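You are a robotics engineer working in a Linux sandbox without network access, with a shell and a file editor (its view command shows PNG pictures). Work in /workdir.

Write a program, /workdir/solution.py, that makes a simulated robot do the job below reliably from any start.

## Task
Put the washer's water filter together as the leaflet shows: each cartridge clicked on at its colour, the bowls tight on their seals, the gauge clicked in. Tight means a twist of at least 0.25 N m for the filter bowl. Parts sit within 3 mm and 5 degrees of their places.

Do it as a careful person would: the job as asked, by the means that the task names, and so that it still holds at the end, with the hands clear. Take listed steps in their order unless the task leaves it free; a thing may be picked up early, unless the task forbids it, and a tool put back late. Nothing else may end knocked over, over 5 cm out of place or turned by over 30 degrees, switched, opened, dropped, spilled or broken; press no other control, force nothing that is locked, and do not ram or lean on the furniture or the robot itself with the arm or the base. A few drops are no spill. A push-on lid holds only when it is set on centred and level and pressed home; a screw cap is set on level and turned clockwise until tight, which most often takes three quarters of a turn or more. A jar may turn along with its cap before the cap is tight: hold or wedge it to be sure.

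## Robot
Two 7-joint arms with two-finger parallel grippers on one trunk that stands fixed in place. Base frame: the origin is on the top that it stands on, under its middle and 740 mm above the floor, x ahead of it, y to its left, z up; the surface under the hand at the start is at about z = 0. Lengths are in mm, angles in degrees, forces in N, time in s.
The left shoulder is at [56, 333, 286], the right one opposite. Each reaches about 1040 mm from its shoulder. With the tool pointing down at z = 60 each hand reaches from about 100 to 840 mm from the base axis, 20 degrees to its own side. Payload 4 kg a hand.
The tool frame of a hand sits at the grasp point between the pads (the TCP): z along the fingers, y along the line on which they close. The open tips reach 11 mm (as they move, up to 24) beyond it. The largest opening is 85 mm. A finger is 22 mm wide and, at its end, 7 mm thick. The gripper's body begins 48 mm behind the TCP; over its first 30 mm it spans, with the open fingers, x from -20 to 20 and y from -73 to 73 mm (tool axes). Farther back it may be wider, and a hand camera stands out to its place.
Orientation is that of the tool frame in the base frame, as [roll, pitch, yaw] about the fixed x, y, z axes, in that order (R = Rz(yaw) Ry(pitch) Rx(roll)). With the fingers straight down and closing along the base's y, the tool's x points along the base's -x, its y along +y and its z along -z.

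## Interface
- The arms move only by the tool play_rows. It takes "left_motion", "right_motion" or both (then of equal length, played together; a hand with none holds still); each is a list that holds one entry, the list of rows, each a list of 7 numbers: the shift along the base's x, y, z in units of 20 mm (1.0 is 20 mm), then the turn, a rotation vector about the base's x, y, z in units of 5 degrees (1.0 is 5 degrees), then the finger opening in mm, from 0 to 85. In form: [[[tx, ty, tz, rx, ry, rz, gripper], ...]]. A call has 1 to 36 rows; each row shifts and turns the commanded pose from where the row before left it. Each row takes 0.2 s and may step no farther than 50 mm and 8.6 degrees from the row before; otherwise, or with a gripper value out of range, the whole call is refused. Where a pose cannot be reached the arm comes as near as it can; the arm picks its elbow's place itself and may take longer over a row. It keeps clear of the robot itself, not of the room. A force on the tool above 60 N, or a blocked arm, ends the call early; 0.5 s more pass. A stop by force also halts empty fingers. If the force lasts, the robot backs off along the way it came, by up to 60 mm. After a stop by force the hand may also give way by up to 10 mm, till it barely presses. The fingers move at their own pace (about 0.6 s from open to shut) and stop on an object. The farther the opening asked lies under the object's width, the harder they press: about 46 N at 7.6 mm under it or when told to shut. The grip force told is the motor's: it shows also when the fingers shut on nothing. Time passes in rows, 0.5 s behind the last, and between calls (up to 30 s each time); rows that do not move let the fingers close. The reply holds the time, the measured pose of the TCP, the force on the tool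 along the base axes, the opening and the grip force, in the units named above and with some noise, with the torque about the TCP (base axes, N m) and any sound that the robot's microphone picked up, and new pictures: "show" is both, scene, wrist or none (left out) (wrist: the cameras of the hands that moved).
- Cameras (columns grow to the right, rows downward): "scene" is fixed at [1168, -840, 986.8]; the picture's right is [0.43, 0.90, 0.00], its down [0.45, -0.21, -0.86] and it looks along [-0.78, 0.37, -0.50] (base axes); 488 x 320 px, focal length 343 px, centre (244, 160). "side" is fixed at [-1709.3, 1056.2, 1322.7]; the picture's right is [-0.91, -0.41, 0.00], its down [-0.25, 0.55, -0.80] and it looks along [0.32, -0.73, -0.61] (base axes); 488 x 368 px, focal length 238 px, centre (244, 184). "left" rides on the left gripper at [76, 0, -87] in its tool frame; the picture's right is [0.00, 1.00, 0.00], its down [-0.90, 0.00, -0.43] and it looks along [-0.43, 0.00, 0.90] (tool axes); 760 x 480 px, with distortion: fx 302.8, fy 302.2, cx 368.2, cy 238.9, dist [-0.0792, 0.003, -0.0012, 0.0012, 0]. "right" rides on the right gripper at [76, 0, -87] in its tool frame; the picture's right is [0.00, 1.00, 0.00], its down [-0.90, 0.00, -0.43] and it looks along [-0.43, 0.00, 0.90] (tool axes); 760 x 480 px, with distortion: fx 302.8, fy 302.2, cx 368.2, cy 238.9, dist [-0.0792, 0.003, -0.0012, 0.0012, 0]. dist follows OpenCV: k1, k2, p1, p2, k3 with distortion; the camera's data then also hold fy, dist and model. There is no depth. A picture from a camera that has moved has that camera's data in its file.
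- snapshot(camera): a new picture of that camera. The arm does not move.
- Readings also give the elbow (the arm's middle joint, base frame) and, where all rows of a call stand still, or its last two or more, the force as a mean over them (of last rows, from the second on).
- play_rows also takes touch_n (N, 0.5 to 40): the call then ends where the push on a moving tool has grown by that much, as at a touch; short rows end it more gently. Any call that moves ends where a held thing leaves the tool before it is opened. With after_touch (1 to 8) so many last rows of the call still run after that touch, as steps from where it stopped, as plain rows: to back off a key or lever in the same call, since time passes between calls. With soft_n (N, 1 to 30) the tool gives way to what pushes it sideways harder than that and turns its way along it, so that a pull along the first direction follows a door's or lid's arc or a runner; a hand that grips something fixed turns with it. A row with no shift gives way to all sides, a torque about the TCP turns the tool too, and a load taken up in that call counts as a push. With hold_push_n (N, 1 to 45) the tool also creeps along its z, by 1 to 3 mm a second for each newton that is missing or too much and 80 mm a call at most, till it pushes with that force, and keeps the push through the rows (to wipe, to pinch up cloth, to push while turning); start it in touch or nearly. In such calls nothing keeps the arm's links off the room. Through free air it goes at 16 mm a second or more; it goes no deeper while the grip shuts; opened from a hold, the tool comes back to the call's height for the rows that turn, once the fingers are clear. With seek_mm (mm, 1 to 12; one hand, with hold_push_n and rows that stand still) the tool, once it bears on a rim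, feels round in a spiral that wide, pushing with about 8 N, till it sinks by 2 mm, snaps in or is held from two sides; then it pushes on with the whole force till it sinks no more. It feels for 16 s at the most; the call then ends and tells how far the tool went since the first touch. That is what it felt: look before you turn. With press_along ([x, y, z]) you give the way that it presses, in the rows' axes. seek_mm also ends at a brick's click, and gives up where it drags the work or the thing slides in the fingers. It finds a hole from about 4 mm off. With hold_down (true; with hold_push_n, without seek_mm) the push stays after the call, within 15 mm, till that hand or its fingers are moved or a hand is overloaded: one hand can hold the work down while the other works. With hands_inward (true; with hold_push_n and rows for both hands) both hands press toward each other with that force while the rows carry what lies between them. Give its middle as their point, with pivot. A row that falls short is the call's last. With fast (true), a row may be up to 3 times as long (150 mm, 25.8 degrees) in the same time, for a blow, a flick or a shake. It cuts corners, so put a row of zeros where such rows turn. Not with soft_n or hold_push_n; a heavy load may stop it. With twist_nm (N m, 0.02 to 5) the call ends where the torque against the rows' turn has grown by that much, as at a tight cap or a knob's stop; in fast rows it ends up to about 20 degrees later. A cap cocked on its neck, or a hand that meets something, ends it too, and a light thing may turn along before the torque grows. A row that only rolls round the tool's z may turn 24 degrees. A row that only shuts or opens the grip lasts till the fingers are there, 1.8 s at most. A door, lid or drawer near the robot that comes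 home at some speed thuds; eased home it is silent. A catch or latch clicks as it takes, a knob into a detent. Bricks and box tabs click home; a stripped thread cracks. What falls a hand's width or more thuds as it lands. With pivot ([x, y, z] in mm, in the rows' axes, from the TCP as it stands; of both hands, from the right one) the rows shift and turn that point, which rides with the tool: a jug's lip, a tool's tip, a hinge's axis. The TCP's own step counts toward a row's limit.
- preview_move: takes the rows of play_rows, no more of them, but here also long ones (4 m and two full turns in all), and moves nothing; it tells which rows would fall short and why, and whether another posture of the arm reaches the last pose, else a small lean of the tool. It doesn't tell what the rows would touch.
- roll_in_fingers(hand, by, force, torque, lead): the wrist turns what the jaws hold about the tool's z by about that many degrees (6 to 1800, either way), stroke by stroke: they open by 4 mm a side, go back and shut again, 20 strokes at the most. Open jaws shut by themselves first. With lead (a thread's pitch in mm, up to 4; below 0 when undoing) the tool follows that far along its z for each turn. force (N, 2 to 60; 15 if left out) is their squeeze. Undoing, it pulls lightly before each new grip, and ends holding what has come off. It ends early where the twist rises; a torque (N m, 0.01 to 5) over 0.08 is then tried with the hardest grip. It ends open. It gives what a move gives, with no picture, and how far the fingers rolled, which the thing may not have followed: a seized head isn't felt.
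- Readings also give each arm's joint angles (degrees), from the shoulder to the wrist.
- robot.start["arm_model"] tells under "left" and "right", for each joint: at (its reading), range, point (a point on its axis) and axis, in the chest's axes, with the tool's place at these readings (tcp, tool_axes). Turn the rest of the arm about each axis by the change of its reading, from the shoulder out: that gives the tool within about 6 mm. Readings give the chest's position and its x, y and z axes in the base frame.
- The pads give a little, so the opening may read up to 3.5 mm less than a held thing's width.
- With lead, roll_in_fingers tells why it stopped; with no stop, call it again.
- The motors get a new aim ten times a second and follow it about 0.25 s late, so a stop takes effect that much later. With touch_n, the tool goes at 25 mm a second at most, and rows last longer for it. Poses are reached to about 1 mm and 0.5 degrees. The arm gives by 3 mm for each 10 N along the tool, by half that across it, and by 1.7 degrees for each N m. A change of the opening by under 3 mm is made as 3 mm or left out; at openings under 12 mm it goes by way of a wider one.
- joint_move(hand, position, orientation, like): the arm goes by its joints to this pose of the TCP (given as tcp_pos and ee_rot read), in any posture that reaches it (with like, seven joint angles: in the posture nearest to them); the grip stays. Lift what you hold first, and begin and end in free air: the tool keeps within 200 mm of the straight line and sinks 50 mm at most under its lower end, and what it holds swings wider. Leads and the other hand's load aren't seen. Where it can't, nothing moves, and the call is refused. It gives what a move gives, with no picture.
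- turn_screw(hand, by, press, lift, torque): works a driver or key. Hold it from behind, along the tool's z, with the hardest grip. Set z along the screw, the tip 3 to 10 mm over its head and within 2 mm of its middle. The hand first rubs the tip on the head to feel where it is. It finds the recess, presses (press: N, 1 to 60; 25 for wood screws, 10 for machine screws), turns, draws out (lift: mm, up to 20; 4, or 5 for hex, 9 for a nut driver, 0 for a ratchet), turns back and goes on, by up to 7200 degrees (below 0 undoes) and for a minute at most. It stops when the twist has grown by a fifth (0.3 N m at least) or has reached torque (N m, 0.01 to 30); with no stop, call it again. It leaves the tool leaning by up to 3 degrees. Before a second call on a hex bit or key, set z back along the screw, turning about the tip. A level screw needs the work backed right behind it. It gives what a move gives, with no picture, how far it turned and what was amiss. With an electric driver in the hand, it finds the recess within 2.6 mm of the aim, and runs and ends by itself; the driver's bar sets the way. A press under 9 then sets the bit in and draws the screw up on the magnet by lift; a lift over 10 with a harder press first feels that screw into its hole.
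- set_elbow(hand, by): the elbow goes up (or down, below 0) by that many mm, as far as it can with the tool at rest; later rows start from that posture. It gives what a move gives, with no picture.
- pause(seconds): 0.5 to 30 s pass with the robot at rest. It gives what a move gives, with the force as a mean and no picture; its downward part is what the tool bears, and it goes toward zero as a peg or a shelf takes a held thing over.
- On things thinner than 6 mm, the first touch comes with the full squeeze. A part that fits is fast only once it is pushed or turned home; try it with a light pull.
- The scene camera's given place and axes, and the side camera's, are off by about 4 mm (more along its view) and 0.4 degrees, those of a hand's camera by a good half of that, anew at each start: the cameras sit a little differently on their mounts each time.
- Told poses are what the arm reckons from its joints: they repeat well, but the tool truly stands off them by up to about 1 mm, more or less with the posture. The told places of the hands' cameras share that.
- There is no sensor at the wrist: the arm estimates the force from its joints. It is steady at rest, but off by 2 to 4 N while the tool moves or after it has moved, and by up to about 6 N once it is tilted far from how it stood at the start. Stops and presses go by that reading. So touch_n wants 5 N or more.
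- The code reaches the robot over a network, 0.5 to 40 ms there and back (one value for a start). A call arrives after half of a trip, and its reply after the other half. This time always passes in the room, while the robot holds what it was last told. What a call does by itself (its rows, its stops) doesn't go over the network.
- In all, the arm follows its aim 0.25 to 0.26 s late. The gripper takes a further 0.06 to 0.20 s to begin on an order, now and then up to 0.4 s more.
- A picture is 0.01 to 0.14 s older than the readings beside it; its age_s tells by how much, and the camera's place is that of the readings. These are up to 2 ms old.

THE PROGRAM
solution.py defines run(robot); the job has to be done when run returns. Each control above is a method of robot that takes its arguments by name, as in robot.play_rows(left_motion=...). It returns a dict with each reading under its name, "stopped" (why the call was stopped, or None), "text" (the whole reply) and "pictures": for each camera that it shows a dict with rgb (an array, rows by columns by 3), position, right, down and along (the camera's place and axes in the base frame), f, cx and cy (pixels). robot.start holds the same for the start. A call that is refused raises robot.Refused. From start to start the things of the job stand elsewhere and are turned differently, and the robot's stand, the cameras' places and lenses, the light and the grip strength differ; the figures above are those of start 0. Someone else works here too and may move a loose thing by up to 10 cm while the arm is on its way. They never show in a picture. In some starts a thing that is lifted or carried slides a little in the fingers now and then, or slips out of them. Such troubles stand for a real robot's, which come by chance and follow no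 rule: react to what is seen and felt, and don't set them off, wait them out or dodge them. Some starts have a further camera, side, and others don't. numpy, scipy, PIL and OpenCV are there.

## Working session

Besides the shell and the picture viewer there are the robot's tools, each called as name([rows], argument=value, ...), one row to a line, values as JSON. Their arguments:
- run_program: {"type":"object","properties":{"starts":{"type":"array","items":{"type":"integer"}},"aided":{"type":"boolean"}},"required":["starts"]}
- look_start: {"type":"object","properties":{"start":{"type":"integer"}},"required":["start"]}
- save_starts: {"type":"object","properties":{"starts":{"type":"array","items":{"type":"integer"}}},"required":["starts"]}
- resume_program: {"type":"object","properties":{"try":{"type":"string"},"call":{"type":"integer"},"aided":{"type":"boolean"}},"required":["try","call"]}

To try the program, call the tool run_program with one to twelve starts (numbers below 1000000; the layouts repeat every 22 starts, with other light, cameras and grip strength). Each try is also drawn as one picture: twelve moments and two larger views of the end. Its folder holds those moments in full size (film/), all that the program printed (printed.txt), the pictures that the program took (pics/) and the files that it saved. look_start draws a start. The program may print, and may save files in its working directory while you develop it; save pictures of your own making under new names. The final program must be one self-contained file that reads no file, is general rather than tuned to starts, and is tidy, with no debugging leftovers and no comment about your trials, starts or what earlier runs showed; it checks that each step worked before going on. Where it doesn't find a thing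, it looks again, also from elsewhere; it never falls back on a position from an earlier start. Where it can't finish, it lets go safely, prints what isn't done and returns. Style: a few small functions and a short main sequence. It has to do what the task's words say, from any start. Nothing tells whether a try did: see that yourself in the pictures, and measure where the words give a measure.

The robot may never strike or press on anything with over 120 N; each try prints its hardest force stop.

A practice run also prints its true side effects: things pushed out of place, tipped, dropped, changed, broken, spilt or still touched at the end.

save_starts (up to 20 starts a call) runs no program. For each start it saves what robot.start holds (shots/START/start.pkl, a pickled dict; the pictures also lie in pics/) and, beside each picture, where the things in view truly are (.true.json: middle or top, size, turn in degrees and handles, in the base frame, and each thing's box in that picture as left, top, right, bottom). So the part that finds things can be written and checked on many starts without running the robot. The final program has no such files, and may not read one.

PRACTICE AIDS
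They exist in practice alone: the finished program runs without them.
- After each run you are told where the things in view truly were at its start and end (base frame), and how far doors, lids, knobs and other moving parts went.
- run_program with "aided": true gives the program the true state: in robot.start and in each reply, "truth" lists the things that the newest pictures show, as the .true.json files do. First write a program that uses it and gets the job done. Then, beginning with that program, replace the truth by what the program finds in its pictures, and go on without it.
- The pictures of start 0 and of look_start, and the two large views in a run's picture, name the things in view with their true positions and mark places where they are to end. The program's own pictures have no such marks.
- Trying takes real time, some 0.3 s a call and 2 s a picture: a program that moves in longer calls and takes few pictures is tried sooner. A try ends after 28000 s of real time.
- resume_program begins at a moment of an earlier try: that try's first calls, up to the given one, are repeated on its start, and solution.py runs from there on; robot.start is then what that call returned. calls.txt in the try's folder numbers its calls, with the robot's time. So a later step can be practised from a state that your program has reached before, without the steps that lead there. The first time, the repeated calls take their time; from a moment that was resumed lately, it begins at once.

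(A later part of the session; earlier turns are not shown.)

```bash
cd /workdir && cat src/d_search.py src/e_arm.py
```

```text
# ---------------------------------------------------------------- finding things

CELL = 4
CORNER, CELLS = np.array([-100.0, -760, 0]), (200, 356, 32)
CUES = ("red", "yellow", "wood", "dark", "white", "blue", "tint", "edges", "paper")


def ramp(value, low, high):
    return np.clip((value - low) / (high - low), 0, 1)


def table_tone(views):
    """The table's colour in one camera's pictures; all other colours are judged against it."""
    spots = lattice(range(100, 450, 10), range(-500, 450, 10), [0])
    tones = np.vstack([view.look_up(view.tones, spots)[view.look_up(view.clear, spots) == 1] for view in views])
    return np.median(tones - tones[:, 1:2], 0) + np.median(tones[:, 1])


def cue_maps(view, table):
    tones = view.tones - table
    light = tones[..., 1]
    warm, cool = tones[..., 0] - light, tones[..., 2] - light
    colour = np.hypot(warm - 0.05, cool)
    bright = cv2.morphologyEx(tones[..., 0] - 2 * np.maximum(colour - 0.1, 0), cv2.MORPH_TOPHAT, np.ones((71, 71)))
    tint = cv2.morphologyEx(tones[..., 0], cv2.MORPH_BLACKHAT, np.ones((101, 101)))
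    slope = np.hypot(*np.gradient(light))
    return np.dstack([ramp(tones @ RED, 0.15, 0.45), ramp(tones @ YELLOW, 0.45, 0.75), ramp(warm - cool, 0.2, 0.4),
                      ramp(-light - 1.5 * colour, 0.3, 0.65),
                      ramp(bright, 0.05, 0.3) * ramp(colour, 0.25, 0.12) * ramp(light, -0.1, 0.2),
                      ramp(tones @ BLUE, 0.2, 0.5), ramp(tint, 0.1, 0.3), cv2.blur(ramp(slope, 0.015, 0.05), (3, 3)),
                      ramp(warm, 0.02, 0.065) * ramp(warm, 0.22, 0.16)])


def cell_points():
    return np.float32(CORNER + CELL * np.moveaxis(np.indices(CELLS, np.float32), 0, -1))


def cue_volumes(views):
    """For each cue and each cell of the room above the table: in what share of the pictures it shows there."""
    points, total = cell_points(), np.zeros(CELLS + (len(CUES) + 1,), np.float32)
    for view in views:
        table = table_tone([other for other in views if other.mount is view.mount])
        maps = np.float32(np.dstack([cue_maps(view, table), np.ones_like(view.clear)]) * view.clear[..., None])
        total += view.look_up(maps, points)
    return {cue: total[..., i] / np.maximum(total[..., -1], 3) for i, cue in enumerate(CUES)}


def tube(radius, heights, count=8):
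    return np.vstack([radius * spokes(count) + height * UP for height in heights])


def lying(step):
    return frame(heading(np.arange(0, 360, step)), UP)


def patterns(kind):
    """How a thing shows in the volumes: its stances, their heights and (cue, weight, points) terms."""
    upright = np.eye(3)[None]
    if kind == "head":
        body = np.vstack([lattice((-116, -42, 42, 116), (-28, -12, 12, 27), [36]), NECKS + [0, -28, 36]])
        rest = np.vstack([lattice((-128, 128), (-40, 25), [36]), lattice(range(-100, 101, 40), (-58, 46), [36]),
                          NECKS + LABEL + 14 * X, NECKS + LABEL - 14 * X])
        return [(turn(UP, np.arange(0, 360, 3)), (0, 0), [("blue", 1, body), ("blue", -1, rest),
                                                          ("wood", 0.2, PORT + tube(7, [22], 4))])]
    if kind == "leaflet":
        margins = np.vstack([lattice([10], range(-200, 201, 40), [0]), lattice((35, 60, 85, 110), (-203, 203), [0])])
        beside = lattice((10, 40, 70, 100), (-235, -218, 218, 235), [0])
        return [(turn(UP, np.arange(-36, 37, 2)), (0, 0), [("paper", 1, margins @ PAGE.T), ("paper", -1, beside @ PAGE.T),
                                                          ("paper", -1, lattice([-8], range(-200, 201, 50), [0]))])]
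    if kind == "ring":
        tilted = frame(UP + np.vstack([[0, 0, 0], 0.35 * spokes(6), 0.9 * spokes(8)]), Y)
        return [(tilted, (0, 60), [("red", 1, tube(25.5, [0], 16)), ("red", -0.5, tube(14, [0])), ("red", -0.5, tube(36, [0]))])]
    if kind == "gauge":
        leaning = frame(UP + 1.3 * spokes(12), UP)
        dial = [("white", 1, tube(10, [15])), ("white", -1, tube(26, [15], 12))]
        stem = [("yellow", 1, tube(2, (-12, -6, 0), 3)), ("yellow", -1, tube(14, (-10, 9))), ("tint", 0.3, tube(13, [9]))]
        return [(np.vstack([upright, leaning]), (12, 60), dial), (upright * [1, -1, -1], (16, 28), stem),
                *((stances, (16, 56), stem) for stances in np.split(lying(15), 8))]
    cue, (radius, half) = {"sediment": "white", "carbon": "dark", "resin": "yellow", "bowl": "tint"}[kind], SIZES[kind]
    along = np.linspace(7 - half, half - 7, 5)
    flanks = np.vstack([lattice((-radius - 9, radius + 9), [0], along), lattice((-8, 8), [0], (-half - 11, half + 11))])
    body = [(cue, 1, lattice((7 - radius, radius - 7), [0], along)), (cue, -1, flanks)]
    standing = (upright, (half, half + 50), [(cue, 1, tube(radius - 7, along[::2], 4)), (cue, -1, tube(radius + 10, along[::2], 6))])
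    if kind != "bowl":
        return [standing, (lying(12)[:15], (radius, radius + 50), body)]
    collar = [("blue", 1, tube(26, [-38], 12)), ("blue", -0.5, tube(24, (-58, -18), 6))]
    return [standing] + [(lying(12), (24, 76), collar + [(cue, share * weight, points) for _, weight, points in body])
                         for share in (0.3, 1.5)]


def match_pattern(volumes, stances, heights, terms):
    """For each place on the table: the best score of the pattern, and its stance and height."""
    pad = int(max(norm(points).max() for _, _, points in terms) / CELL) + 2
    padded = {cue: np.pad(np.moveaxis(volumes[cue], 2, 0), pad, "edge") for cue, _, _ in terms}
    low, high = np.array(heights) // CELL

    def mean(volume, points):
        cells = np.int32(np.round(points / CELL)) + pad
        return sum(volume[z + low:z + high + 1, x:x + CELLS[0], y:y + CELLS[1]] for x, y, z in cells) / len(cells)

    best, chosen, level = np.zeros((3,) + CELLS[:2])
    for index, stance in enumerate(stances):
        score = sum(weight * mean(padded[cue], points @ stance.T) for cue, weight, points in terms)
        better = score.max(0) > best
        best[better], chosen[better], level[better] = score[:, better].max(0), index, score[:, better].argmax(0) + low
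    return best, np.int32(chosen), level


def candidates(kind, volumes, taken):
    """The likeliest poses of a thing outside of the taken solids; match holds the pattern's score."""
    found, count = [], 3 + (90 if kind in SIZES else 3) // len(patterns(kind))
    margin = {"bowl": 16, **dict.fromkeys(CARTRIDGES, 6)}.get(kind, 0)
    for stances, heights, terms in patterns(kind):
        best, chosen, level = match_pattern(volumes, stances, heights, terms)
        peaks = np.argwhere((best == ndimage.maximum_filter(best, 7)) & (best > 0.12))
        things = [Thing(kind, CORNER + CELL * np.array([x, y, level[x, y]]), stances[chosen[x, y]], best[x, y]) for x, y in peaks]
        things = [thing for thing in things if all(solid.distance(thing.centre) > margin for solid in taken)]
        found += sorted(things, key=lambda thing: -thing.match)[:count]
    return found


def refine(thing, views, spread, tries, basis=np.eye(3)):
    """Fit again from nearby poses, as one fit may stop at the wrong edges."""
    rng = np.random.default_rng(0)
    for jolt in rng.normal(size=(tries, 6)) * spread * 0.6:
        other = fit(thing.moved(basis @ jolt[:3], basis @ jolt[3:]), views, spread, basis)
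        thing = max(thing, other, key=lambda one: one.match)
    return thing


def search(kind, views, volumes, count=1, taken=(), spread=FREE, likely=()):
    """The best distinct finds of a kind, judged by their colours and their outline. In a likely pose less of that has to show."""
    def merit(score, thing):
        return thing.match + 0.2 * score + (min(thing.lowest + 4, 0) / 20 if kind in SIZES else 0)

    rough = [(guess.match, fit(guess, views, spread)) for guess in candidates(kind, volumes, taken)]
    rough = sorted(rough, key=lambda pair: -merit(*pair))[:3 * count + 1]
    fine, found = [(score, refine(thing, views, spread, 5)) for score, thing in rough], []
    fine += [(0, replace(seen, match=seen.match + 0.12)) for seen in (fit(thing, views, CLOSE) for thing in likely)]
    for _, thing in sorted(fine, key=lambda pair: -merit(*pair)):
        if all(norm(thing.centre - other.centre) > 30 and norm(thing.foot - other.foot) > 25 for other in found):
            found.append(thing)
        if len(found) == count:
            break
    return found


def mean_tone(points, views):
    """The log RGB of a patch in each picture that shows all of it."""
    return np.array([view.look_up(view.tones, points).mean(0) for view in views if view.look_up(view.clear, points).min() == 1])


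def label_order(head, views):
    """The kind of cartridge for each neck, by the colours of the labels: orange, white and black."""
    patches = [head.at(neck + LABEL + lattice(range(-24, 25, 4), (-4, 0, 4), [0])) for neck in NECKS]
    tones = np.array([np.median(mean_tone(patch, views), 0) for patch in patches])
    orange = (tones @ YELLOW).argmax()
    white = np.where(np.arange(3) == orange, -np.inf, tones @ LIGHT).argmax()
    return ["resin" if i == orange else "sediment" if i == white else "carbon" for i in range(3)]


def hole_shade(cartridge, views):
    """How much darker the middle of the end that goes down is than its rim, or None where no picture tells."""
    shades = []
    for view in views:
        if angle_between(view.eye - cartridge.foot, -cartridge.axis) < 68:
            rim, middle = (mean_tone(cartridge.at(tube(radius, [-39], 12)), [view]) for radius in (11.5, 2.5))
            if len(rim) and len(middle):
                shades.append((rim - middle)[0] @ LIGHT)
    return np.median(shades) if shades else None


def table_sides(volumes):
    """Where the table ends on the right and on the left."""
    lines, ys = volumes["edges"][50:-20, :, 0].mean(0), CORNER[1] + CELL * np.arange(CELLS[1])
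    return [ys[(lines * (side * ys > 420)).argmax()] for side in (-1, 1)]


def laundry(volumes, taken):
    """The heap of blue cloth on the table, as the widest drum that fits into it."""
    spots = cell_points()[:, :, 5]
    cloth = (volumes["blue"][:, :, 5] > 0.4) & (clearance(spots[..., None, :] + 40 * UP, 0, taken) > 10)
    room = CELL * ndimage.distance_transform_edt(np.pad(ndimage.binary_closing(cloth, iterations=2), 1))[1:-1, 1:-1]
    widest = np.unravel_index(room.argmax(), room.shape)
    return [Cylinder(spots[widest] * [1, 1, 0], UP, room.max(), 90)] if room.max() > 55 else []


def clearings(volumes, taken):
    """Spots on the table with nothing but bare table around them."""
    busy = (volumes["edges"][:, :, 0] > 0.45) | (volumes["wood"][:, :, 2] > 0.4) | (volumes["blue"][:, :, 2] > 0.4)
    room, spots = CELL * ndimage.distance_transform_edt(~busy)[::8, ::8], cell_points()[::8, ::8, 0]
    return np.float64(spots[(room > 48) & (clearance(spots[..., None, :] + 99 * UP, 0, taken) > 70) & (np.abs(spots[..., 0] - 330) < 230)])


# ---------------------------------------------------------------- the robot's body

CAMERA_AT = np.array([76.0, 0, -87])
MAST = [Cylinder(np.array([0.0, 0, 50]), UP, 62, 60), Box(np.array([-30.0, 0, 90]), np.eye(3), (90, 35, 30)),
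        Rod(np.array([-30.0, 0, 100]), np.array([-115.0, 0, 900]), 30)]
DRYING_RACK = Box(np.array([720.0, 340, 900]), np.eye(3), (490, 120, 240))
ROOM = np.array([[-260, -780, -100], [760, 780, 900]])


def tip_reach(opening):
    """How far the fingertips stand out beyond the TCP; they swing on an arc."""
    return np.sqrt(57.15 ** 2 - (opening / 2 - 5.2) ** 2) - 32.8


def finger_balls(opening):
    """Balls (x, y, z, radius in the tool frame) that fill the two fingers."""
    balls = [(x, 4, 4, 4) for x in (-7, 0, 7)]
    balls += [(x, out, depth, radius) for x in (-5, 5) for out, depth, radius in
              ((6, 11, 6), (7, 19, 7), (7, 28, 7), (9, 37, 9), (21, 47, 12), (8, 52, 12))]
    return np.array([(x, side * (opening / 2 + out), tip_reach(opening) - depth, radius)
                     for side in (-1, 1) for x, out, depth, radius in balls])


def body_balls(opening):
    """Balls that fill the gripper's linkage, its housing and its camera, with a margin."""
    balls = [(0, side * y, z, radius) for side in (-1, 1) for y, z, radius in
             ((34 + opening / 3, -50, 19), (52, -72, 21), (50, -90, 22), (22, -70, 23))]
    balls += [(x, y, -61, 13) for x in (-9, 9) for y in (-11, 11)]
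    balls += [(0, 0, -102, 44), (0, 0, -140, 50), (-40, 0, -94, 22), (-40, 0, -114, 22),
              (50, 0, -106, 18), (78, -12, -94, 24), (78, 12, -94, 24), (62, -25, -155, 27), (62, 25, -155, 27)]
    return np.array(balls, float)


def hand_balls(opening):
    return np.vstack([finger_balls(opening), body_balls(opening)])


def mask_balls(opening):
    """Balls that cover what the hand hides of its own camera's picture."""
    linkage = [(x, side * y, z, radius) for x in (-8, 8) for side in (-1, 1) for y, z, radius in
               ((25 + opening * 0.45, -45, 11), (42 + opening / 5, -58, 12), (54, -72, 14), (10 + opening / 3, -52, 12))]
    palm = [(x, y, z, 13) for x, z in ((8, -58), (20, -74)) for y in (-24, -8, 8, 24)]
    return np.vstack([finger_balls(opening) + [0, 0, 0, 2], linkage, palm])


def euler_zyz(turns, sign):
    middle = sign * np.arccos(np.clip(turns[..., 2, 2], -1, 1))
    first = np.arctan2(sign * turns[..., 1, 2], sign * turns[..., 0, 2])
    last = np.arctan2(sign * turns[..., 2, 1], -sign * turns[..., 2, 0])
    return np.degrees(np.stack([first, middle, last], -1))


class Chain:
    """Kinematics of one arm. Every method takes arrays of postures or poses."""

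    def __init__(self, start, side):
        model, chest = start["arm_model"][side], np.array(start["chest axes"])
        self.at, self.limits = np.array(model["at"]), np.array(model["range"])
        self.points = np.array(model["point"]) @ chest + start["chest position"]
        self.axes = unit(np.array(model["axis"]) @ chest)
        self.tcp, self.tool = read_pose(start, side)
        points, axes, tcp, tool = self.forward(np.zeros(7))
        self.base = frame(UP, axes[1])
        self.signs = np.sign([axes[j] @ self.base[:, 1 if j % 2 else 2] for j in range(7)])
        self.shoulder = np.r_[points[0, :2], points[1, 2]]
        self.upper, self.fore, self.hand = np.diff([points[1, 2], points[3, 2], points[5, 2], tcp[2]])
        self.flange = self.base.T @ tool
        self.column = Rod(self.shoulder * [1, 1, 0], self.shoulder, 55)
        self.base_solids = [self.column, Rod(self.shoulder - 40 * UP, self.shoulder, 72)]

    def forward(self, joints):
        """Joint points, joint axes, TCP and tool frame."""
        total, shift, points, axes = np.eye(3), np.zeros(joints.shape[:-1] + (3,)), [], []
        for j in range(7):
            points.append(total @ self.points[j] + shift)
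            total = total @ turn(self.axes[j], joints[..., j] - self.at[j])
            axes.append(total @ self.axes[j])
            shift = points[-1] - total @ self.points[j]
        return np.stack(points, -2), np.stack(axes, -2), total @ self.tcp + shift, total @ self.tool

    def follow(self, joints, place, tool):
        """The least change of posture that reaches a pose, and how far it still falls short."""
        for step in range(5):
            points, axes, tcp, now = self.forward(joints)
            error = np.concatenate([(place - tcp) / 300, np.radians(rotvec(tool @ flipped(now)))], -1)
            if step == 4:
                return joints, 300 * norm(error)
            rates = np.concatenate([np.cross(axes, tcp[..., None, :] - points) / 300, axes], -1)
            pull = np.linalg.solve(flipped(rates) @ rates + 1e-4 * np.eye(6), error[..., None])
            joints = joints + np.clip(np.degrees(rates @ pull)[..., 0], -20, 20)

    def postures(self, places, tools, swivels=range(-80, 81, 20)):
        """Elbow-up postures that face the poses, as (index of the pose, joint angles)."""
        reach = (places - self.hand * tools[:, :, 2] - self.shoulder) @ self.base
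        bend = (dot(reach, reach) - self.upper ** 2 - self.fore ** 2) / (2 * self.upper * self.fore)
        index = np.flatnonzero(np.abs(bend) < 0.99)
        bend, line = np.degrees(np.arccos(bend[index])), unit(reach[index])
        inner = self.upper * UP + self.fore * turn(Y, bend) @ UP
        level = unit(np.cross(UP, line))
        found = []
        for swivel, lean in product(np.radians(swivels), (1, -1)):
            hinge = np.cos(swivel) * level + np.sin(swivel) * np.cross(line, level)
            upper = frame(line, hinge) @ flipped(frame(inner, Y))
            rest = flipped(self.base @ upper @ turn(Y, bend)) @ tools[index] @ self.flange.T
            found.append(np.c_[euler_zyz(upper, lean), bend, euler_zyz(rest, 1)] * self.signs)
        index, joints = np.tile(index, len(found)), np.vstack(found)
        keep = (self.slack(joints) > 0) & (np.abs(joints[:, 2]) < 110) & (joints[:, 1] > -25)
        return index[keep], joints[keep]

    def slack(self, joints):
        """Degrees left to the nearest joint limit; the stretched elbow counts as one."""
        room = np.minimum(joints - self.limits[:, 0], self.limits[:, 1] - joints)
        return np.minimum(room.min(-1), np.abs(joints[..., 3]) - 12)

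    def rods(self, joints):
        points, _, tcp, tool = self.forward(joints)
        camera = tcp + tool @ CAMERA_AT
        return [self.column, Rod(points[1], points[3], 62),
                Rod(points[3], points[5], 58), Rod(points[5], tcp, 60), Rod(points[6], camera, 40)]

    def balls(self, joints, on_tool):
        """Centres and radii of balls that fill the links, followed by those that ride on the tool."""
        points, _, tcp, tool = self.forward(joints)
        path = np.concatenate([points[..., [1, 3, 5], :], (tcp - 170 * tool[..., 2])[..., None, :]], -2)
        shares = np.linspace(0.2, 1, 5)[:, None]
        links = [path[..., [j], :] + shares * (path[..., [j + 1], :] - path[..., [j], :]) for j in range(3)]
        centres = np.concatenate(links + [tcp[..., None, :] + on_tool[:, :3] @ flipped(tool)], -2)
        return centres, np.r_[np.repeat([62, 56, 50], 5), on_tool[:, 3]]

    def freedom(self, centres, radii):
        """Least gap that these balls keep to the arm's own column and upper arm, and to the bounds of the room."""
        own = (self.column.distance(centres) - radii)[..., 6:].min(-1)
        upper = (norm(centres[..., 13:, None, :] - centres[..., None, :4, :]).min(-1) - radii[13:] - 50).min(-1)
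        walls = (np.minimum(centres - ROOM[0], ROOM[1] - centres).min(-1) - radii).min(-1)
        return np.minimum(np.minimum(own, upper), walls)

    def clearance(self, joints, solids, on_tool):
        centres, radii = self.balls(joints, on_tool)
        return np.minimum(clearance(centres, radii, solids), self.freedom(centres, radii))


def read_pose(reply, side):
    turned = Rotation.from_euler("xyz", reply[side + "_ee_rot"], degrees=True)
    return np.array(reply[side + "_tcp_pos"], float), turned.as_matrix()
```

```bash
cd /workdir && cat src/f_motion.py src/g_plan.py
```

```text
# ---------------------------------------------------------------- moving an arm

JOINT_WEIGHTS = np.array([1, 1.3, 1, 1, 0.6, 0.7, 0.3])
DOWN = np.diag([-1.0, 1.0, -1.0])


class Router:
    """Finds a way by the joints between two postures that keeps clear of the solids, with the tool within bounds."""

    def __init__(self, limb, ends, solids, balls, bounds, rng):
        self.limb, self.ends, self.solids, self.balls, self.rng = limb, np.array(ends), solids, balls, rng
        self.gaps, self.slack = limb.clearance(self.ends, solids, balls) - 3, min(limb.slack(self.ends).min(), 5)
        places = limb.forward(self.ends)[2]
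        self.bounds = span(np.minimum(bounds[0], places.min(0) - 40), np.maximum(bounds[1], places.max(0) + 40))

    def allowed(self, joints):
        """Which postures are free. Near its ends a way may be as narrow as they are."""
        away = norm((joints[:, None] - self.ends) * JOINT_WEIGHTS)
        wanted = np.minimum((self.gaps + np.maximum(away - 12, 0) / 2).min(-1), 20)
        free = (self.limb.slack(joints) >= self.slack) & (self.bounds.distance(self.limb.forward(joints)[2]) < 0)
        return free & (self.limb.clearance(joints, self.solids, self.balls) > wanted)

    def is_free(self, first, last):
        return self.allowed(np.linspace(first, last, int(np.abs(last - first).max() / 3) + 2)).all()

    def stations(self):
        """The two ends, followed by free postures between them and by free ones that point the tool down."""
        places = self.bounds.centre + self.rng.uniform(-1, 1, (300, 3)) * self.bounds.half
        upright = self.limb.postures(places, np.tile(DOWN, (300, 1, 1)))[1]
        upright[:, 6] = self.ends[:, 6].mean()
        shares = np.clip(self.rng.uniform(-0.4, 1.4, (500, 1)), 0, 1)
        scatter = self.rng.normal(size=(500, 7)) * self.rng.uniform(3, 25, (500, 1))
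        joints = np.vstack([upright, self.ends[0] + shares * (self.ends[1] - self.ends[0]) + scatter])
        return np.vstack([self.ends, joints[self.allowed(joints)]])

    def shortest(self, stations):
        """The shortest chain of stations; only the links that come into question are checked."""
        lengths, checked = cdist(stations * JOINT_WEIGHTS, stations * JOINT_WEIGHTS) ** 1.5, set()
        near = lengths.argsort(1).argsort(1) < 16
        lengths *= near | near.T
        while True:
            onward, path = dijkstra(lengths, indices=1, return_predecessors=True)[1], [0]
            if onward[0] < 0:
                raise Setback("no free way for the arm")
            while path[-1] != 1:
                path.append(onward[path[-1]])
            links = set(zip(path, path[1:]))
            blocked = [(i, j) for i, j in links - checked if not self.is_free(stations[i], stations[j])]
            if not blocked:
                return list(stations[path])
            checked |= links
            for i, j in blocked:
                lengths[i, j] = lengths[j, i] = 0

    def route(self):
        if self.is_free(*self.ends):
            return [self.ends[1]]
        rest = self.shortest(self.stations())
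        route = [rest.pop(0)]
        while rest:
            skip = next((i for i in range(len(rest) - 1, 0, -1) if self.is_free(route[-1], rest[i])), 0)
            route, rest = route + [rest[skip]], rest[skip + 1:]
        return route[1:]


class Arm:
    """One arm with its gripper and its camera. held is the part in the fingers, in the tool's frame."""

    def __init__(self, robot, side):
        self.robot, self.side, self.chain = robot, side, Chain(robot.start, side)
        self.mount, self.opening, self.held, self.parked = np.zeros(6), 85, None, False
        self.read(robot.start)
        self.free_height, self.up, self.misses = self.place[2], UP, []

    def read(self, reply):
        self.place, self.tool = read_pose(reply, self.side)
        self.joints, self.width, self.squeeze, self.torque = (
            np.array(reply[f"{self.side}_{name}"]) for name in ("joint angles", "width", "gripper_force", "ft_torque"))
        self.stopped, self.text = reply.get("stopped"), reply.get("text", "")

    def call(self, control, **arguments):
        try:
            self.read(control(**arguments))
        except self.robot.Refused as refusal:
            raise Setback(f"refused: {refusal}") from None
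        emptied = "left the tool" in (self.stopped or "")
        self.stopped = None if emptied else self.stopped
        if self.held and (emptied or self.width < 2):
            kind, self.held = self.held.kind, None
            raise Setback(f"the {kind} slipped out of the fingers")

    @property
    def part(self):
        """The held part in the base frame."""
        return replace(self.held, centre=self.place + self.tool @ self.held.centre, axes=self.tool @ self.held.axes)

    def hold(self, part):
        self.held = replace(part, centre=(part.centre - self.place) @ self.tool, axes=self.tool.T @ part.axes)

    def balls(self):
        return np.vstack([hand_balls(self.width)] + ([self.held.balls()] if self.held else []))

    def foreign(self, solids):
        return [solid for solid in solids if all(solid is not own for own in self.chain.base_solids)]

    def view(self):
        picture, balls = self.robot.snapshot(camera=self.side)["pictures"][self.side], mask_balls(self.width)
        return View(picture, self.mount, np.c_[self.place + balls[:, :3] @ self.tool.T, balls[:, 3]])

    def play(self, shift, swing, count, **options):
        """Shift and turn the tool in so many equal rows."""
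        row = [float(value) for value in (*shift / count / 20, *swing / count / 5, self.opening)]
        self.call(self.robot.play_rows, **{self.side + "_motion": [[row] * count]}, **options)

    def stay(self, count=2, **options):
        self.play(np.zeros(3), np.zeros(3), count, **options)

    def roll(self, angle, step, **options):
        """Turn the upright tool about its own axis."""
        self.play(np.zeros(3), angle * UP, int(abs(angle) / step) + 1, **options)

    def grip(self, opening):
        self.opening = opening
        self.stay()

    def let_go(self, opening):
        self.held = None
        self.grip(min(opening, 85))

    def move(self, place, tool=None, step=25, **options):
        """Go straight to a pose."""
        shift, swing = place - self.place, np.zeros(3) if tool is None else rotvec(tool @ self.tool.T)
        self.play(shift, swing, int(np.clip(np.ceil(max(norm(shift) / step, norm(swing) / 8)), 1, 36)), **options)

    def settle(self, place, tool=None, within=0.7):
        """Go straight to a pose through free air and take out what the arm misses it by."""
        for _ in range(3):
            self.move(place, tool, **({"touch_n": 12} if place[2] < self.place[2] - 8 else {}))
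            if self.stopped:
                raise Setback(self.stopped)
            if norm(place - self.place) < within:
                return
        if norm(place - self.place) > within + 3:
            raise Setback("the arm does not reach its aim")

    def lower(self, place, tool=None, touch=7):
        """Go down to a place till something is touched; gives how far above it the tool ends."""
        for _ in range(2):
            self.move(place, tool, step=5, touch_n=touch)
            if not self.stopped or self.place[2] - place[2] < 10:
                break
        return self.place[2] - place[2]

    def rise(self):
        """Go back up the way the tool came down, to the height where the last travel ended."""
        if self.place[2] < self.free_height - 5:
            self.settle(self.place + (self.free_height - self.place[2]) * self.up / self.up[2], within=6)

    def travel(self, goal, solids, bounds, rng):
        """Go by the joints to a posture. After a refusal the hops are shorter and the bounds wider."""
        balls = self.balls()
        for attempt in range(4):
            router = Router(self.chain, [self.joints, goal], solids, balls, bounds + 60 * attempt * np.array([[-1], [1]]), rng)
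            try:
                for joints in router.route():
                    for share in np.arange(np.abs(joints - self.joints)[:6].max() // (45 / (1 + attempt)) + 1, 0, -1):
                        self.swing_to(self.joints + (joints - self.joints) / share)
                return
            except Setback:
                if attempt == 3 or self.stopped or len(balls) != len(self.balls()):
                    raise

    def swing_to(self, joints):
        place, tool = self.chain.forward(joints)[2:]
        self.call(self.robot.joint_move, hand=self.side, position=place.tolist(), like=joints.tolist(),
                  orientation=Rotation.from_matrix(tool).as_euler("xyz", degrees=True).tolist())
        self.free_height, self.up = self.place[2], UP
        if self.stopped or np.abs(self.joints - joints).max() > 30:
            raise Setback(self.stopped or "the arm took another posture")


# ---------------------------------------------------------------- choosing grasps and postures

SPINS = turn(UP, np.arange(0, 360, 15))
RISE = 110
WRIST_BALLS = body_balls(85)[12:]


@dataclass
class Grasps:
    """Poses of the tool in a part's frame, how undesirable each is, and the opening with which it comes."""
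    places: np.ndarray
    tools: np.ndarray
    costs: np.ndarray
    openings: np.ndarray

    def around(self, thing):
        """Every grasp at every spin about the thing's axis, in the base frame."""
        axes = frame(thing.axis, UP if thing.lies else Y) @ SPINS
        return thing.centre + apply(axes, self.places[:, None]), axes @ self.tools[:, None]


@dataclass(eq=False)
class Way:
    """A pose of an arm's tool, and the posture from which the tool comes straight down to it."""
    cost: float
    arm: Arm
    place: np.ndarray
    tool: np.ndarray
    opening: float
    hover: np.ndarray


def grasps_of(kind):
    """Rings are taken by their wall and the other parts across their axis, leaning by some angle from it."""
    radius, half = SIZES[kind]
    if kind == "ring":
        rows = [(25.5 * X, tip_reach(6) - 2.3 - lean / 20, frame(turn(Y, lean) @ -UP, side * X), lean, 16)
                for lean, side in product((0, 8, 15, 22), (1, -1))]
    else:
        rows, heights = [], {"gauge": [8.5], "bowl": (8, 22, 33)}.get(kind, (8, 22))
        for lean, side, height, depth, spare in product((0, 15, 30, 45, 55, 65, 80, 130), (1, -1), heights, (0, 7, 14, 19), (14, 7)):
            cost = lean / 10 + 8 * (side < 0 and lean > 20) + (14 - spare) + 8 * (height > 22)
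            cost += depth / 2 * (kind != "gauge" or lean > 20)
            behind = (half - height) * abs(np.cos(np.radians(lean))) - depth
            if (depth < 15 or lean < 20) and behind < min(26, 42 - radius * np.sin(np.radians(lean))):
                rows.append(((height if lean < 90 or kind == "gauge" else -height) * UP, depth,
                             frame(turn(Y, -lean) @ -UP, side * Y), cost, 2 * radius + spare))
        if kind in CARTRIDGES:
            rows += [(0 * UP, 3, frame(X, side * UP), 10, 85) for side in (1, -1)]
    points, depths, tools, costs, openings = map(np.array, zip(*rows))
    return Grasps(points - depths[:, None] * tools[:, :, 2], tools, costs, openings)


def held_grasp(arm, opening):
    tool = arm.held.axes.T
    return Grasps(-(tool @ arm.held.centre)[None], tool[None], np.zeros(1), np.array([opening]))


def lowest_point(places, tools, balls):
    return places[..., 2] + (tools[..., 2, :] @ balls[:, :3].T - balls[:, 3]).min(-1)


def way_up(tools):
    """The steepest direction that is square to the closing line; along it the open fingers slip past a part."""
    return unit(UP - tools[..., 2:, 1] * tools[..., 1])


def crowding(places, tools, balls, solids, floor, rise):
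    """How near the hand comes to the solids on its way down to the poses; infinite where it would meet one."""
    costs = np.where(lowest_point(places, tools, balls) > floor, 0.0, np.inf)
    for lifts in ([0], [lift for lift in (0, 8, 17, 28, 42, 60, 85, 110) if lift <= rise]):
        free = np.isfinite(costs)
        centres = places[free][:, None] + balls[:, :3] @ flipped(tools[free])
        path = np.array(lifts)[:, None] * way_up(tools[free])[:, None]
        centres, costs[free] = np.float32(centres[:, None] + path[:, :, None]), 0
        for solid in solids:
            near = solid.distance(centres[:, 0]).min(-1) < rise + 70 if len(lifts) > 1 else slice(None)
            gaps = np.full(len(centres), 99.0)
            gaps[near] = (solid.distance(centres[near]) - balls[:, 3]).min((1, 2))
            costs[free] += np.where(gaps > 0, 40 * np.exp(-np.abs(gaps) / 5), np.inf)
    return costs


def strain(arm, joints, solids):
    """How near a posture is to the joints' limits, and its links to the solids."""
    centres, radii = arm.chain.balls(joints, WRIST_BALLS)
    slack, gap = arm.chain.slack(joints), np.minimum(arm.chain.freedom(centres, radii),
                                                     clearance(centres[..., :15, :], radii[:15], solids))
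    return np.where((slack > 4) & (gap > 0), 25 * np.exp(-np.abs(slack) / 8) + 30 * np.exp(-np.abs(gap) / 15), np.inf)


def misgiving(arm, places, tools):
    """How much the poses resemble those with which this arm has had a setback."""
    return sum(15 * np.exp(10 * (np.abs(tools[..., 1] @ way.tool[:, 1]) + tools[..., 2] @ way.tool[:, 2] - 2)
                           - norm(places - way.place) / 40) for way in arm.misses)


def cheapest_of_each(groups, costs, count):
    order = np.lexsort((costs, groups))
    rank = np.arange(len(order)) - np.searchsorted(groups[order], groups[order])
    return order[(rank < count) & np.isfinite(costs[order])]


def find_ways(arms, places, tools, openings, solids, floor=2, rise=RISE):
    """For each arm and each row of poses, the cheapest way to one pose of that row."""
    costs, floor = np.zeros(places.shape[:2]), np.broadcast_to(floor, places.shape[:2])
    for opening in set(openings):
        rows = np.equal(openings, opening)
        costs[rows] = crowding(places[rows], tools[rows], hand_balls(opening), solids, floor[rows], rise)
    rows = np.nonzero(np.isfinite(costs))[0]
    places, tools, costs, ways = *(values[np.isfinite(costs)] for values in (places, tools, costs)), {}
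    costs, hovers = costs + angle_between(tools[..., 2], -UP) / 12, places + rise * way_up(tools)
    for arm in arms:
        others = arm.foreign(solids)
        index, joints = arm.chain.postures(places, tools)
        total = (costs + misgiving(arm, places, tools))[index] + norm((joints - arm.joints) * JOINT_WEIGHTS) / 25
        keep = cheapest_of_each(rows[index], total + 25 * np.exp(-arm.chain.slack(joints) / 8), 60)
        index, total, joints = index[keep], total[keep] + strain(arm, joints[keep], others), joints[keep]
        keep = cheapest_of_each(rows[index], total, 8)
        index, (hover, miss) = index[keep], arm.chain.follow(joints[keep], hovers[index[keep]], tools[index[keep]])
        total = np.where(miss < 1, total[keep] + strain(arm, hover, others) / 2, np.inf)
        for i in cheapest_of_each(rows[index], total, 1):
            row = rows[index[i]]
            ways[arm.side, row] = Way(total[i], arm, places[index[i]], tools[index[i]], openings[row], hover[i])
    return ways


def cheapest(ways, purpose):
    ways = list(ways)
    if not ways:
        raise Setback(f"no arm can {purpose}")
    return min(ways, key=lambda way: way.cost)
```

```bash
cd /workdir && cat src/h_scene.py src/i_steps.py
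```

```text
# ---------------------------------------------------------------- the scene

UNSURVEYED = [span((0, -700, -30), (600, 700, 130)), span((530, -700, 0), (730, 700, 270))]
TABLE_END = span((590, -900, -99), (900, 900, 99))
LOW_THINGS = span((60, -700, -30), (700, 700, 85))
OUTLOOKS = {"left": [(300, 400, 0), (290, 230, 0), (250, 50, 0), (330, 50, 180), (350, 230, 180), (350, 400, 180)],
            "right": [(290, -480, 0), (280, -300, 0), (250, -110, 0), (330, -110, 180), (350, -300, 180), (350, -480, 180)]}
LEAST_MATCH = {"head": 0.5, "leaflet": 0.55, "ring": 0.5, "bowl": 0.54, "gauge": 0.62, **dict.fromkeys(CARTRIDGES, 0.6)}
SEAT_HEIGHT = {"ring": 38, "bowl": 85, "gauge": 29.5, **dict.fromkeys(CARTRIDGES, 75)}


@dataclass(eq=False)
class Step:
    kind: str
    spot: np.ndarray
    placed: bool = False
    clicked: bool = False
    done: bool = False

    def seat(self, head, above=0):
        return Thing(self.kind, head.at(self.spot) + (SEAT_HEIGHT[self.kind] + above) * UP, head.axes)


class Scene:
    """What is known of the table, and the two arms that move about over it."""

    def __init__(self, robot):
        self.arms = [Arm(robot, side) for side in OUTLOOKS]
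        self.rng, self.surveys = np.random.default_rng(0), 0
        self.head, self.views, self.loose, self.phases, self.last_way = None, [], [], [], None
        self.table_sides, self.leaflet, self.standing, self.cloth = (-800, 460), [], UNSURVEYED, []
        self.rails, self.stirred, self.last_seen = np.zeros(3), False, []

    def room(self):
        return MAST + [DRYING_RACK] + ironing_solids(self.table_sides[1]) + [solid for arm in self.arms for solid in arm.chain.base_solids]

    def fitted(self, without=None):
        return [step.seat(self.head, 0 if step.done else 4) for step in chain(*self.phases) if step.placed and step is not without]

    def solids(self, without=None, give=0):
        """Everything that is in the way. Loose parts and cloth may be brushed by so many mm."""
        fitted = [part.solid() for part in self.fitted(without)]
        loose = [part.solid(give) for part in self.loose if part is not without]
        cloth = [replace(heap, radius=heap.radius - 4 * give) for heap in self.cloth]
        return self.room() + self.standing + (head_solids(self.head) if self.head else []) + fitted + loose + cloth

    def open_steps(self):
        return next(filter(None, ([step for step in phase if not step.done] for phase in self.phases)), [])

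    def undone(self):
        return [step.kind for step in chain(*self.phases) if not step.done] if self.phases else ["everything"]

    def other(self, arm):
        return self.arms[arm is self.arms[0]]

    def travel(self, arm, goal):
        """A held part is carried low and over the table."""
        other, (right, left) = self.other(arm), self.table_sides
        bounds = [(120, right + 100, 0), (500, left - 100, 300)] if arm.held else [(50, -700, 0), (560, 640, 430)]
        arm.parked = False
        arm.travel(goal, arm.foreign(self.solids()) + [LOW_THINGS] + other.chain.rods(other.joints), np.array(bounds), self.rng)

    def park(self, arm, rods=()):
        """Take an arm to its own side, away from the rods and the other arm, with its elbow low if the rack is there."""
        other, outward = self.other(arm), np.sign(arm.chain.shoulder[1])
        spots = lattice((-40, 120, 280, 400, 480), outward * np.array([400, 480, 560, 630]), (220, 290, 380))
        joints = arm.chain.postures(np.repeat(spots, 4, 0), np.tile(SPINS[::6] @ DOWN, (len(spots), 1, 1)))[1]
        room = arm.chain.clearance(joints, arm.foreign(self.solids()), body_balls(85))
        gap = clearance(*arm.chain.balls(joints, WRIST_BALLS), [*rods, *other.chain.rods(other.joints)])
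        ducked = arm.chain.forward(joints)[0][:, 3, 2] < DRYING_RACK.centre[2] - DRYING_RACK.half[2] - 85
        costs = 100 * np.exp(-gap / 40) + 200 * np.exp(-room / 12) + 25 * np.exp(-arm.chain.slack(joints) / 8)
        costs += norm((joints - arm.joints) * JOINT_WEIGHTS) / 25 - 12 * ducked * (outward > 0)
        self.travel(arm, joints[costs.argmin()])
        arm.parked = True

    def go(self, way):
        """Bring the way's arm to where it hovers, with the other arm out of its way."""
        self.last_way, other, rods = way, self.other(way.arm), way.arm.chain.rods(way.hover)
        if not other.parked or clearance(*other.chain.balls(other.joints, WRIST_BALLS), rods) < 60:
            self.park(other, rods)
        if way.opening != way.arm.opening and not way.arm.held:
            way.arm.grip(way.opening)
        self.travel(way.arm, way.hover)
        way.arm.up = way_up(way.tool)
        return way.arm

    def uncovered(self, head, views, held=None):
        """The pictures without the parts that hide the head."""
        covers = [step.seat(head, 4) for step in chain(*self.phases[1:]) if step.placed]
        balls = [ball for thing in covers + ([held] if held and held.kind != "ring" else []) for ball in thing.balls()]
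        return [view.without(balls) for view in views]

    def find_head(self, views, volumes):
        heads = search("head", views, volumes, spread=FLAT)
        if not self.phases:
            return [calibrate(head, views, [arm.mount for arm in self.arms]) for head in heads]
        heads = [(head, self.uncovered(head, views)) for head in heads + [self.head]]
        return [refine(fit(head, bare, FLAT), bare, FLAT, 3) for head, bare in heads]

    def measure_head(self, views, held=None):
        """Follow the head, which is loose and may have shifted."""
        views = self.uncovered(self.head, views, held)
        head = fit(self.head, views, (3, 3, 1e-3, 1e-3, 1e-3, 1), reaches=(4, 3, 2, 2, 1.5))
        if head.match < 0.7:
            shifted = refine(head, views, np.array((10, 10, 1e-3, 1e-3, 1e-3, 3)), 12)
            head = shifted if shifted.match > max(head.match + 0.2, 0.75) else head
        if head.match > 0.55:
            self.head = head
        elif head.match < 0.3 and sum(len(trace(head, view, 2)[0]) for view in views) > 70:
            raise Setback("the head is not where it was")

    def look_round(self):
        """Pictures of the whole table; every further round takes them from other places."""
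        self.last_seen = [replace(part, directed=False) for part in self.loose + self.last_seen][:20]
        self.standing, self.loose, self.views, self.stirred = UNSURVEYED + self.leaflet, [], [], False
        for arm in self.arms:
            for x, y, yaw in OUTLOOKS[arm.side] + self.rng.uniform(-1, 1, (6, 3)) * [45, 60, 30] * (self.surveys > 0):
                places, tools = np.array([[[x, y, 250], [x + 40, y, 280]]]), np.array([[turn(UP, yaw) @ DOWN] * 2])
                for way in find_ways([arm], places, tools, [85], self.solids(), rise=0).values():
                    self.views.append(self.go(way).view())
        self.surveys += 1

    def find_leaflet(self, views, volumes):
        for guess in candidates("leaflet", volumes, [TABLE_END])[:1]:
            leaflet = fit(guess, views, (4, 3, 1e-3, 1e-3, 1e-3, 1.5))
            if guess.match > 0.45 and leaflet.match > LEAST_MATCH["leaflet"]:
                self.leaflet = leaflet_solids(leaflet)
        if self.leaflet:
            self.standing = self.leaflet
        elif self.surveys < 3:
            raise Setback("the leaflet was not found")

    def survey(self):
        self.look_round()
        self.read_table(self.views)

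    def read_table(self, views):
        head = max(self.find_head(views, cue_volumes(views)), key=lambda head: head.match, default=None)
        if not head or head.match < LEAST_MATCH["head"]:
            raise Setback("the head was not found")
        self.head = head
        views = [view.without([ball for part in self.fitted() for ball in part.balls()]) for view in views]
        volumes = cue_volumes(views)
        if not self.phases:
            self.table_sides = table_sides(volumes)
            self.phases = [[Step(kind, neck) for kind, neck in zip(kinds, NECKS)]
                           for kinds in (["ring"] * 3, label_order(head, views), ["bowl"] * 3)] + [[Step("gauge", PORT)]]
        self.find_leaflet(views, volumes)
        beyond = [span((-900, self.table_sides[1], -99), (900, 2000, 900)), span((-900, -2000, -99), (900, self.table_sides[0], 900))]
        self.cloth = laundry(volumes, self.standing + [around_head(head)]) or self.cloth
        self.clearings = clearings(volumes, beyond)
        self.find_parts(views, volumes, self.room() + self.standing + self.cloth + beyond)
        row = [part.centre for part in self.loose if on_rails(part)]
        if len(row) > 1 and not self.rails.any():
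            self.rails = unit(row[1] - row[0])

    def find_parts(self, views, volumes, taken):
        """Look for all parts that are still wanted. One that is on its seat already counts as placed."""
        steps = [step for step in chain(*self.phases) if not step.placed]
        for kind in dict.fromkeys(step.kind for step in steps):
            wanted = [step for step in steps if step.kind == kind]
            due = [step for step in wanted if step in self.open_steps()]
            likely = [part for part in self.last_seen if part.kind == kind]
            likely += [step.seat(self.head, 6) for step in due if kind == "bowl"]
            for part in search(kind, views, volumes, len(wanted), taken + head_solids(self.head) * (kind != "ring"), likely=likely):
                seats = [step for step in due if stands_on(part, step.seat(self.head))]
                if part.match > LEAST_MATCH[kind] and seats:
                    seats[0].placed = True
                elif part.match > LEAST_MATCH[kind]:
                    self.loose.append(levelled(part))


def on_rails(part):
    return part.kind == "ring" and part.axis[2] > 0.99 and abs(part.lowest - RAIL_TOP) < 3


def stands_on(part, seat):
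    if part.kind == "ring":
        return norm(part.centre - seat.centre) < 22
    return norm(part.centre - seat.centre) < 13 and abs(part.axis[2]) > 0.98


def levelled(part):
    """A part that nearly lies or stands on its support does so exactly; a ring has no wrong way up."""
    part = part.reversed() if part.kind == "ring" and part.axis[2] < 0 else part
    for axis in (UP, -UP, unit(part.axis * [1, 1, 0])):
        if angle_between(part.axis, axis) < (6 if axis[2] else 3.5) and axis.any():
            return replace(part, axes=frame(axis, part.axes[:, 1]))
    return part


# ---------------------------------------------------------------- what to take next, and how

ENTRY = {"ring": NECK_TOP + 1.5, "bowl": NECK_TOP + 4, "gauge": PORT_TOP + 4, **dict.fromkeys(CARTRIDGES, SPIGOT_TOP + 4)}
SINK = {"ring": -12, "bowl": 8, "gauge": 14, **dict.fromkeys(CARTRIDGES, 24)}
WELL_ON = {"bowl": NECK_TOP - 1.5, "gauge": PORT_TOP - 5, **dict.fromkeys(CARTRIDGES, SPIGOT_TOP - 15)}
PUSH = {"bowl": 10, "gauge": 20, **dict.fromkeys(CARTRIDGES, 25)}
TIGHT, AWKWARD = 0.42, 60


def in_sight(point, eyes, solids):
    rays = point + np.linspace(15, 150, 10)[:, None] * unit(eyes - point)[..., None, :]
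    return clearance(rays, 0, solids) > 12


def hole_vote(scene, cartridge, views):
    """Above zero where the pictures show that the cartridge's foot is its open end, below where its top is."""
    vote = 0
    for sign, way in ((1, cartridge), (-1, cartridge.reversed())):
        shade = hole_shade(way, [view for view in views if in_sight(way.foot, view.eye, scene.solids(cartridge))])
        vote += 0 if shade is None else sign * (shade - 0.15)
    return vote


def look_at_ends(scene, cartridge):
    ways, sight = [], frame(np.array([-0.15, 0, 1]), Y)
    for end in (cartridge, cartridge.reversed()):
        sides = unit(np.vstack([UP + slant * spokes(24) for slant in (0.5, 0.9, 1.3)]))
        sides = sides[(angle_between(sides, -end.axis) < 58) & in_sight(end.foot, end.foot + sides, scene.solids(cartridge))]
        if len(sides):
            tools = frame(-sides, Y)[:, None] @ SPINS[::2] @ sight.T
            places = end.foot + 190 * sides[:, None] - tools @ CAMERA_AT
            ways += find_ways(scene.arms, places, tools, [85] * len(sides), scene.solids(), floor=105, rise=0).values()
    return scene.go(cheapest(ways, "look at the cartridge's ends")).view() if ways else None


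def find_holes(scene):
    """Turn each loose cartridge's frame so that its open end is its foot."""
    for part in scene.loose:
        if part.kind in CARTRIDGES and not part.directed:
            vote = hole_vote(scene, part, scene.views)
            if abs(vote) < 0.09 and (view := look_at_ends(scene, part)):
                vote += 2 * hole_vote(scene, part, [view])
            part.axes, part.directed = (part if vote > 0 else part.reversed()).axes, vote != 0


def picks(scene, part, pose, grasps):
    """Ways to take a part that lies in the given pose. Only beside the rails may a finger go lower than a ring."""
    places, tools = grasps.around(pose)
    floor = np.clip(pose.lowest, 0, 9) + 2.5
    if part.kind == "ring":
        floor = pose.lowest - 1 - 6 * on_rails(pose) * (np.abs(tools[..., 1] @ scene.rails) < 0.45)
    return find_ways(scene.arms, places, tools, grasps.openings, scene.solids(part, give=4), floor)


def entry_pose(scene, step):
    return step.seat(scene.head, ENTRY[step.kind] + SIZES[step.kind][1] - SEAT_HEIGHT[step.kind])


def mounts(scene, arms, step, grasps):
    """Ways to set a part on its seat."""
    places, tools = grasps.around(entry_pose(scene, step))
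    return find_ways(arms, places - SINK[step.kind] * UP, tools, grasps.openings, scene.solids(give=4))


def put_downs(scene, arms, part, pose, grasps):
    return find_ways(arms, *grasps.around(pose), grasps.openings, scene.solids(part), -5 if part.kind == "ring" else 0)


def resting_poses(scene, part):
    """Poses in which a part could be put down on bare table, the roomiest first."""
    radius, half = SIZES[part.kind]
    spots = scene.clearings
    room = np.min([solid.distance(spots + 20 * UP) for solid in scene.solids(part)], 0)
    merit = np.minimum(room, 110) - np.abs(spots[:, 0] - 350) / 5 - np.abs(spots[:, 1]) / 15 + scene.rng.normal(size=len(spots)) * 8
    for spot in spots[[i for i in np.argsort(-merit) if room[i] > 55][:8]]:
        yield Thing(part.kind, spot + half * UP, np.eye(3))
        if part.kind != "ring":
            yield from (Thing(part.kind, spot + radius * UP, axes) for axes in lying(90))


def cheapest_pair(first, second, grasps):
    """The cost of the best grasp that serves at both places, and its way at the first."""
    pairs = [(way.cost + second[key].cost + grasps.costs[key[1]], way) for key, way in first.items() if key in second]
    return min(pairs, key=lambda pair: pair[0], default=(np.inf, None))


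def choose(scene):
    """The part to take next, the way to it, and its step, or else a pose from which it can be taken for that.

    A part that has fallen onto the head goes first. Lying parts are preferred, since they may roll while others are taken.
    """
    steps, choices = {step.kind: step for step in reversed(scene.open_steps())}, []
    parts = [part for part in scene.loose if part.kind in steps]
    parts = [part for part in parts if around_head(scene.head).distance(part.centre) < 0] or parts
    for step in (steps[kind] for kind in dict.fromkeys(part.kind for part in parts)):
        grasps = grasps_of(step.kind)
        onto = mounts(scene, scene.arms, step, grasps)
        for part in (part for part in parts if part.kind == step.kind):
            ways = picks(scene, part, part, grasps)
            known = part.directed or part.kind not in CARTRIDGES
            choices.append((*cheapest_pair(ways, onto if known else {}, grasps), part, step, ways, onto, grasps))
    if not choices:
        raise Setback(f"the {scene.open_steps()[0].kind} was not found")
    cost, way, part, step, *_ = min(choices, key=lambda choice: choice[0] - 8 * choice[2].lies)
    for _, _, loose, _, ways, onto, grasps in choices if cost > AWKWARD else ():
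        for pose in resting_poses(scene, loose) if ways else ():
            first, detour = cheapest_pair(ways, put_downs(scene, scene.arms, loose, pose, grasps), grasps)
            if first < cost - 20 and cheapest_pair(picks(scene, loose, pose, grasps), onto, grasps)[0] < min(60, cost - 20):
                return loose, detour, pose
    if not way:
        raise Setback(f"no arm can take the {part.kind}")
    return part, way, step
```

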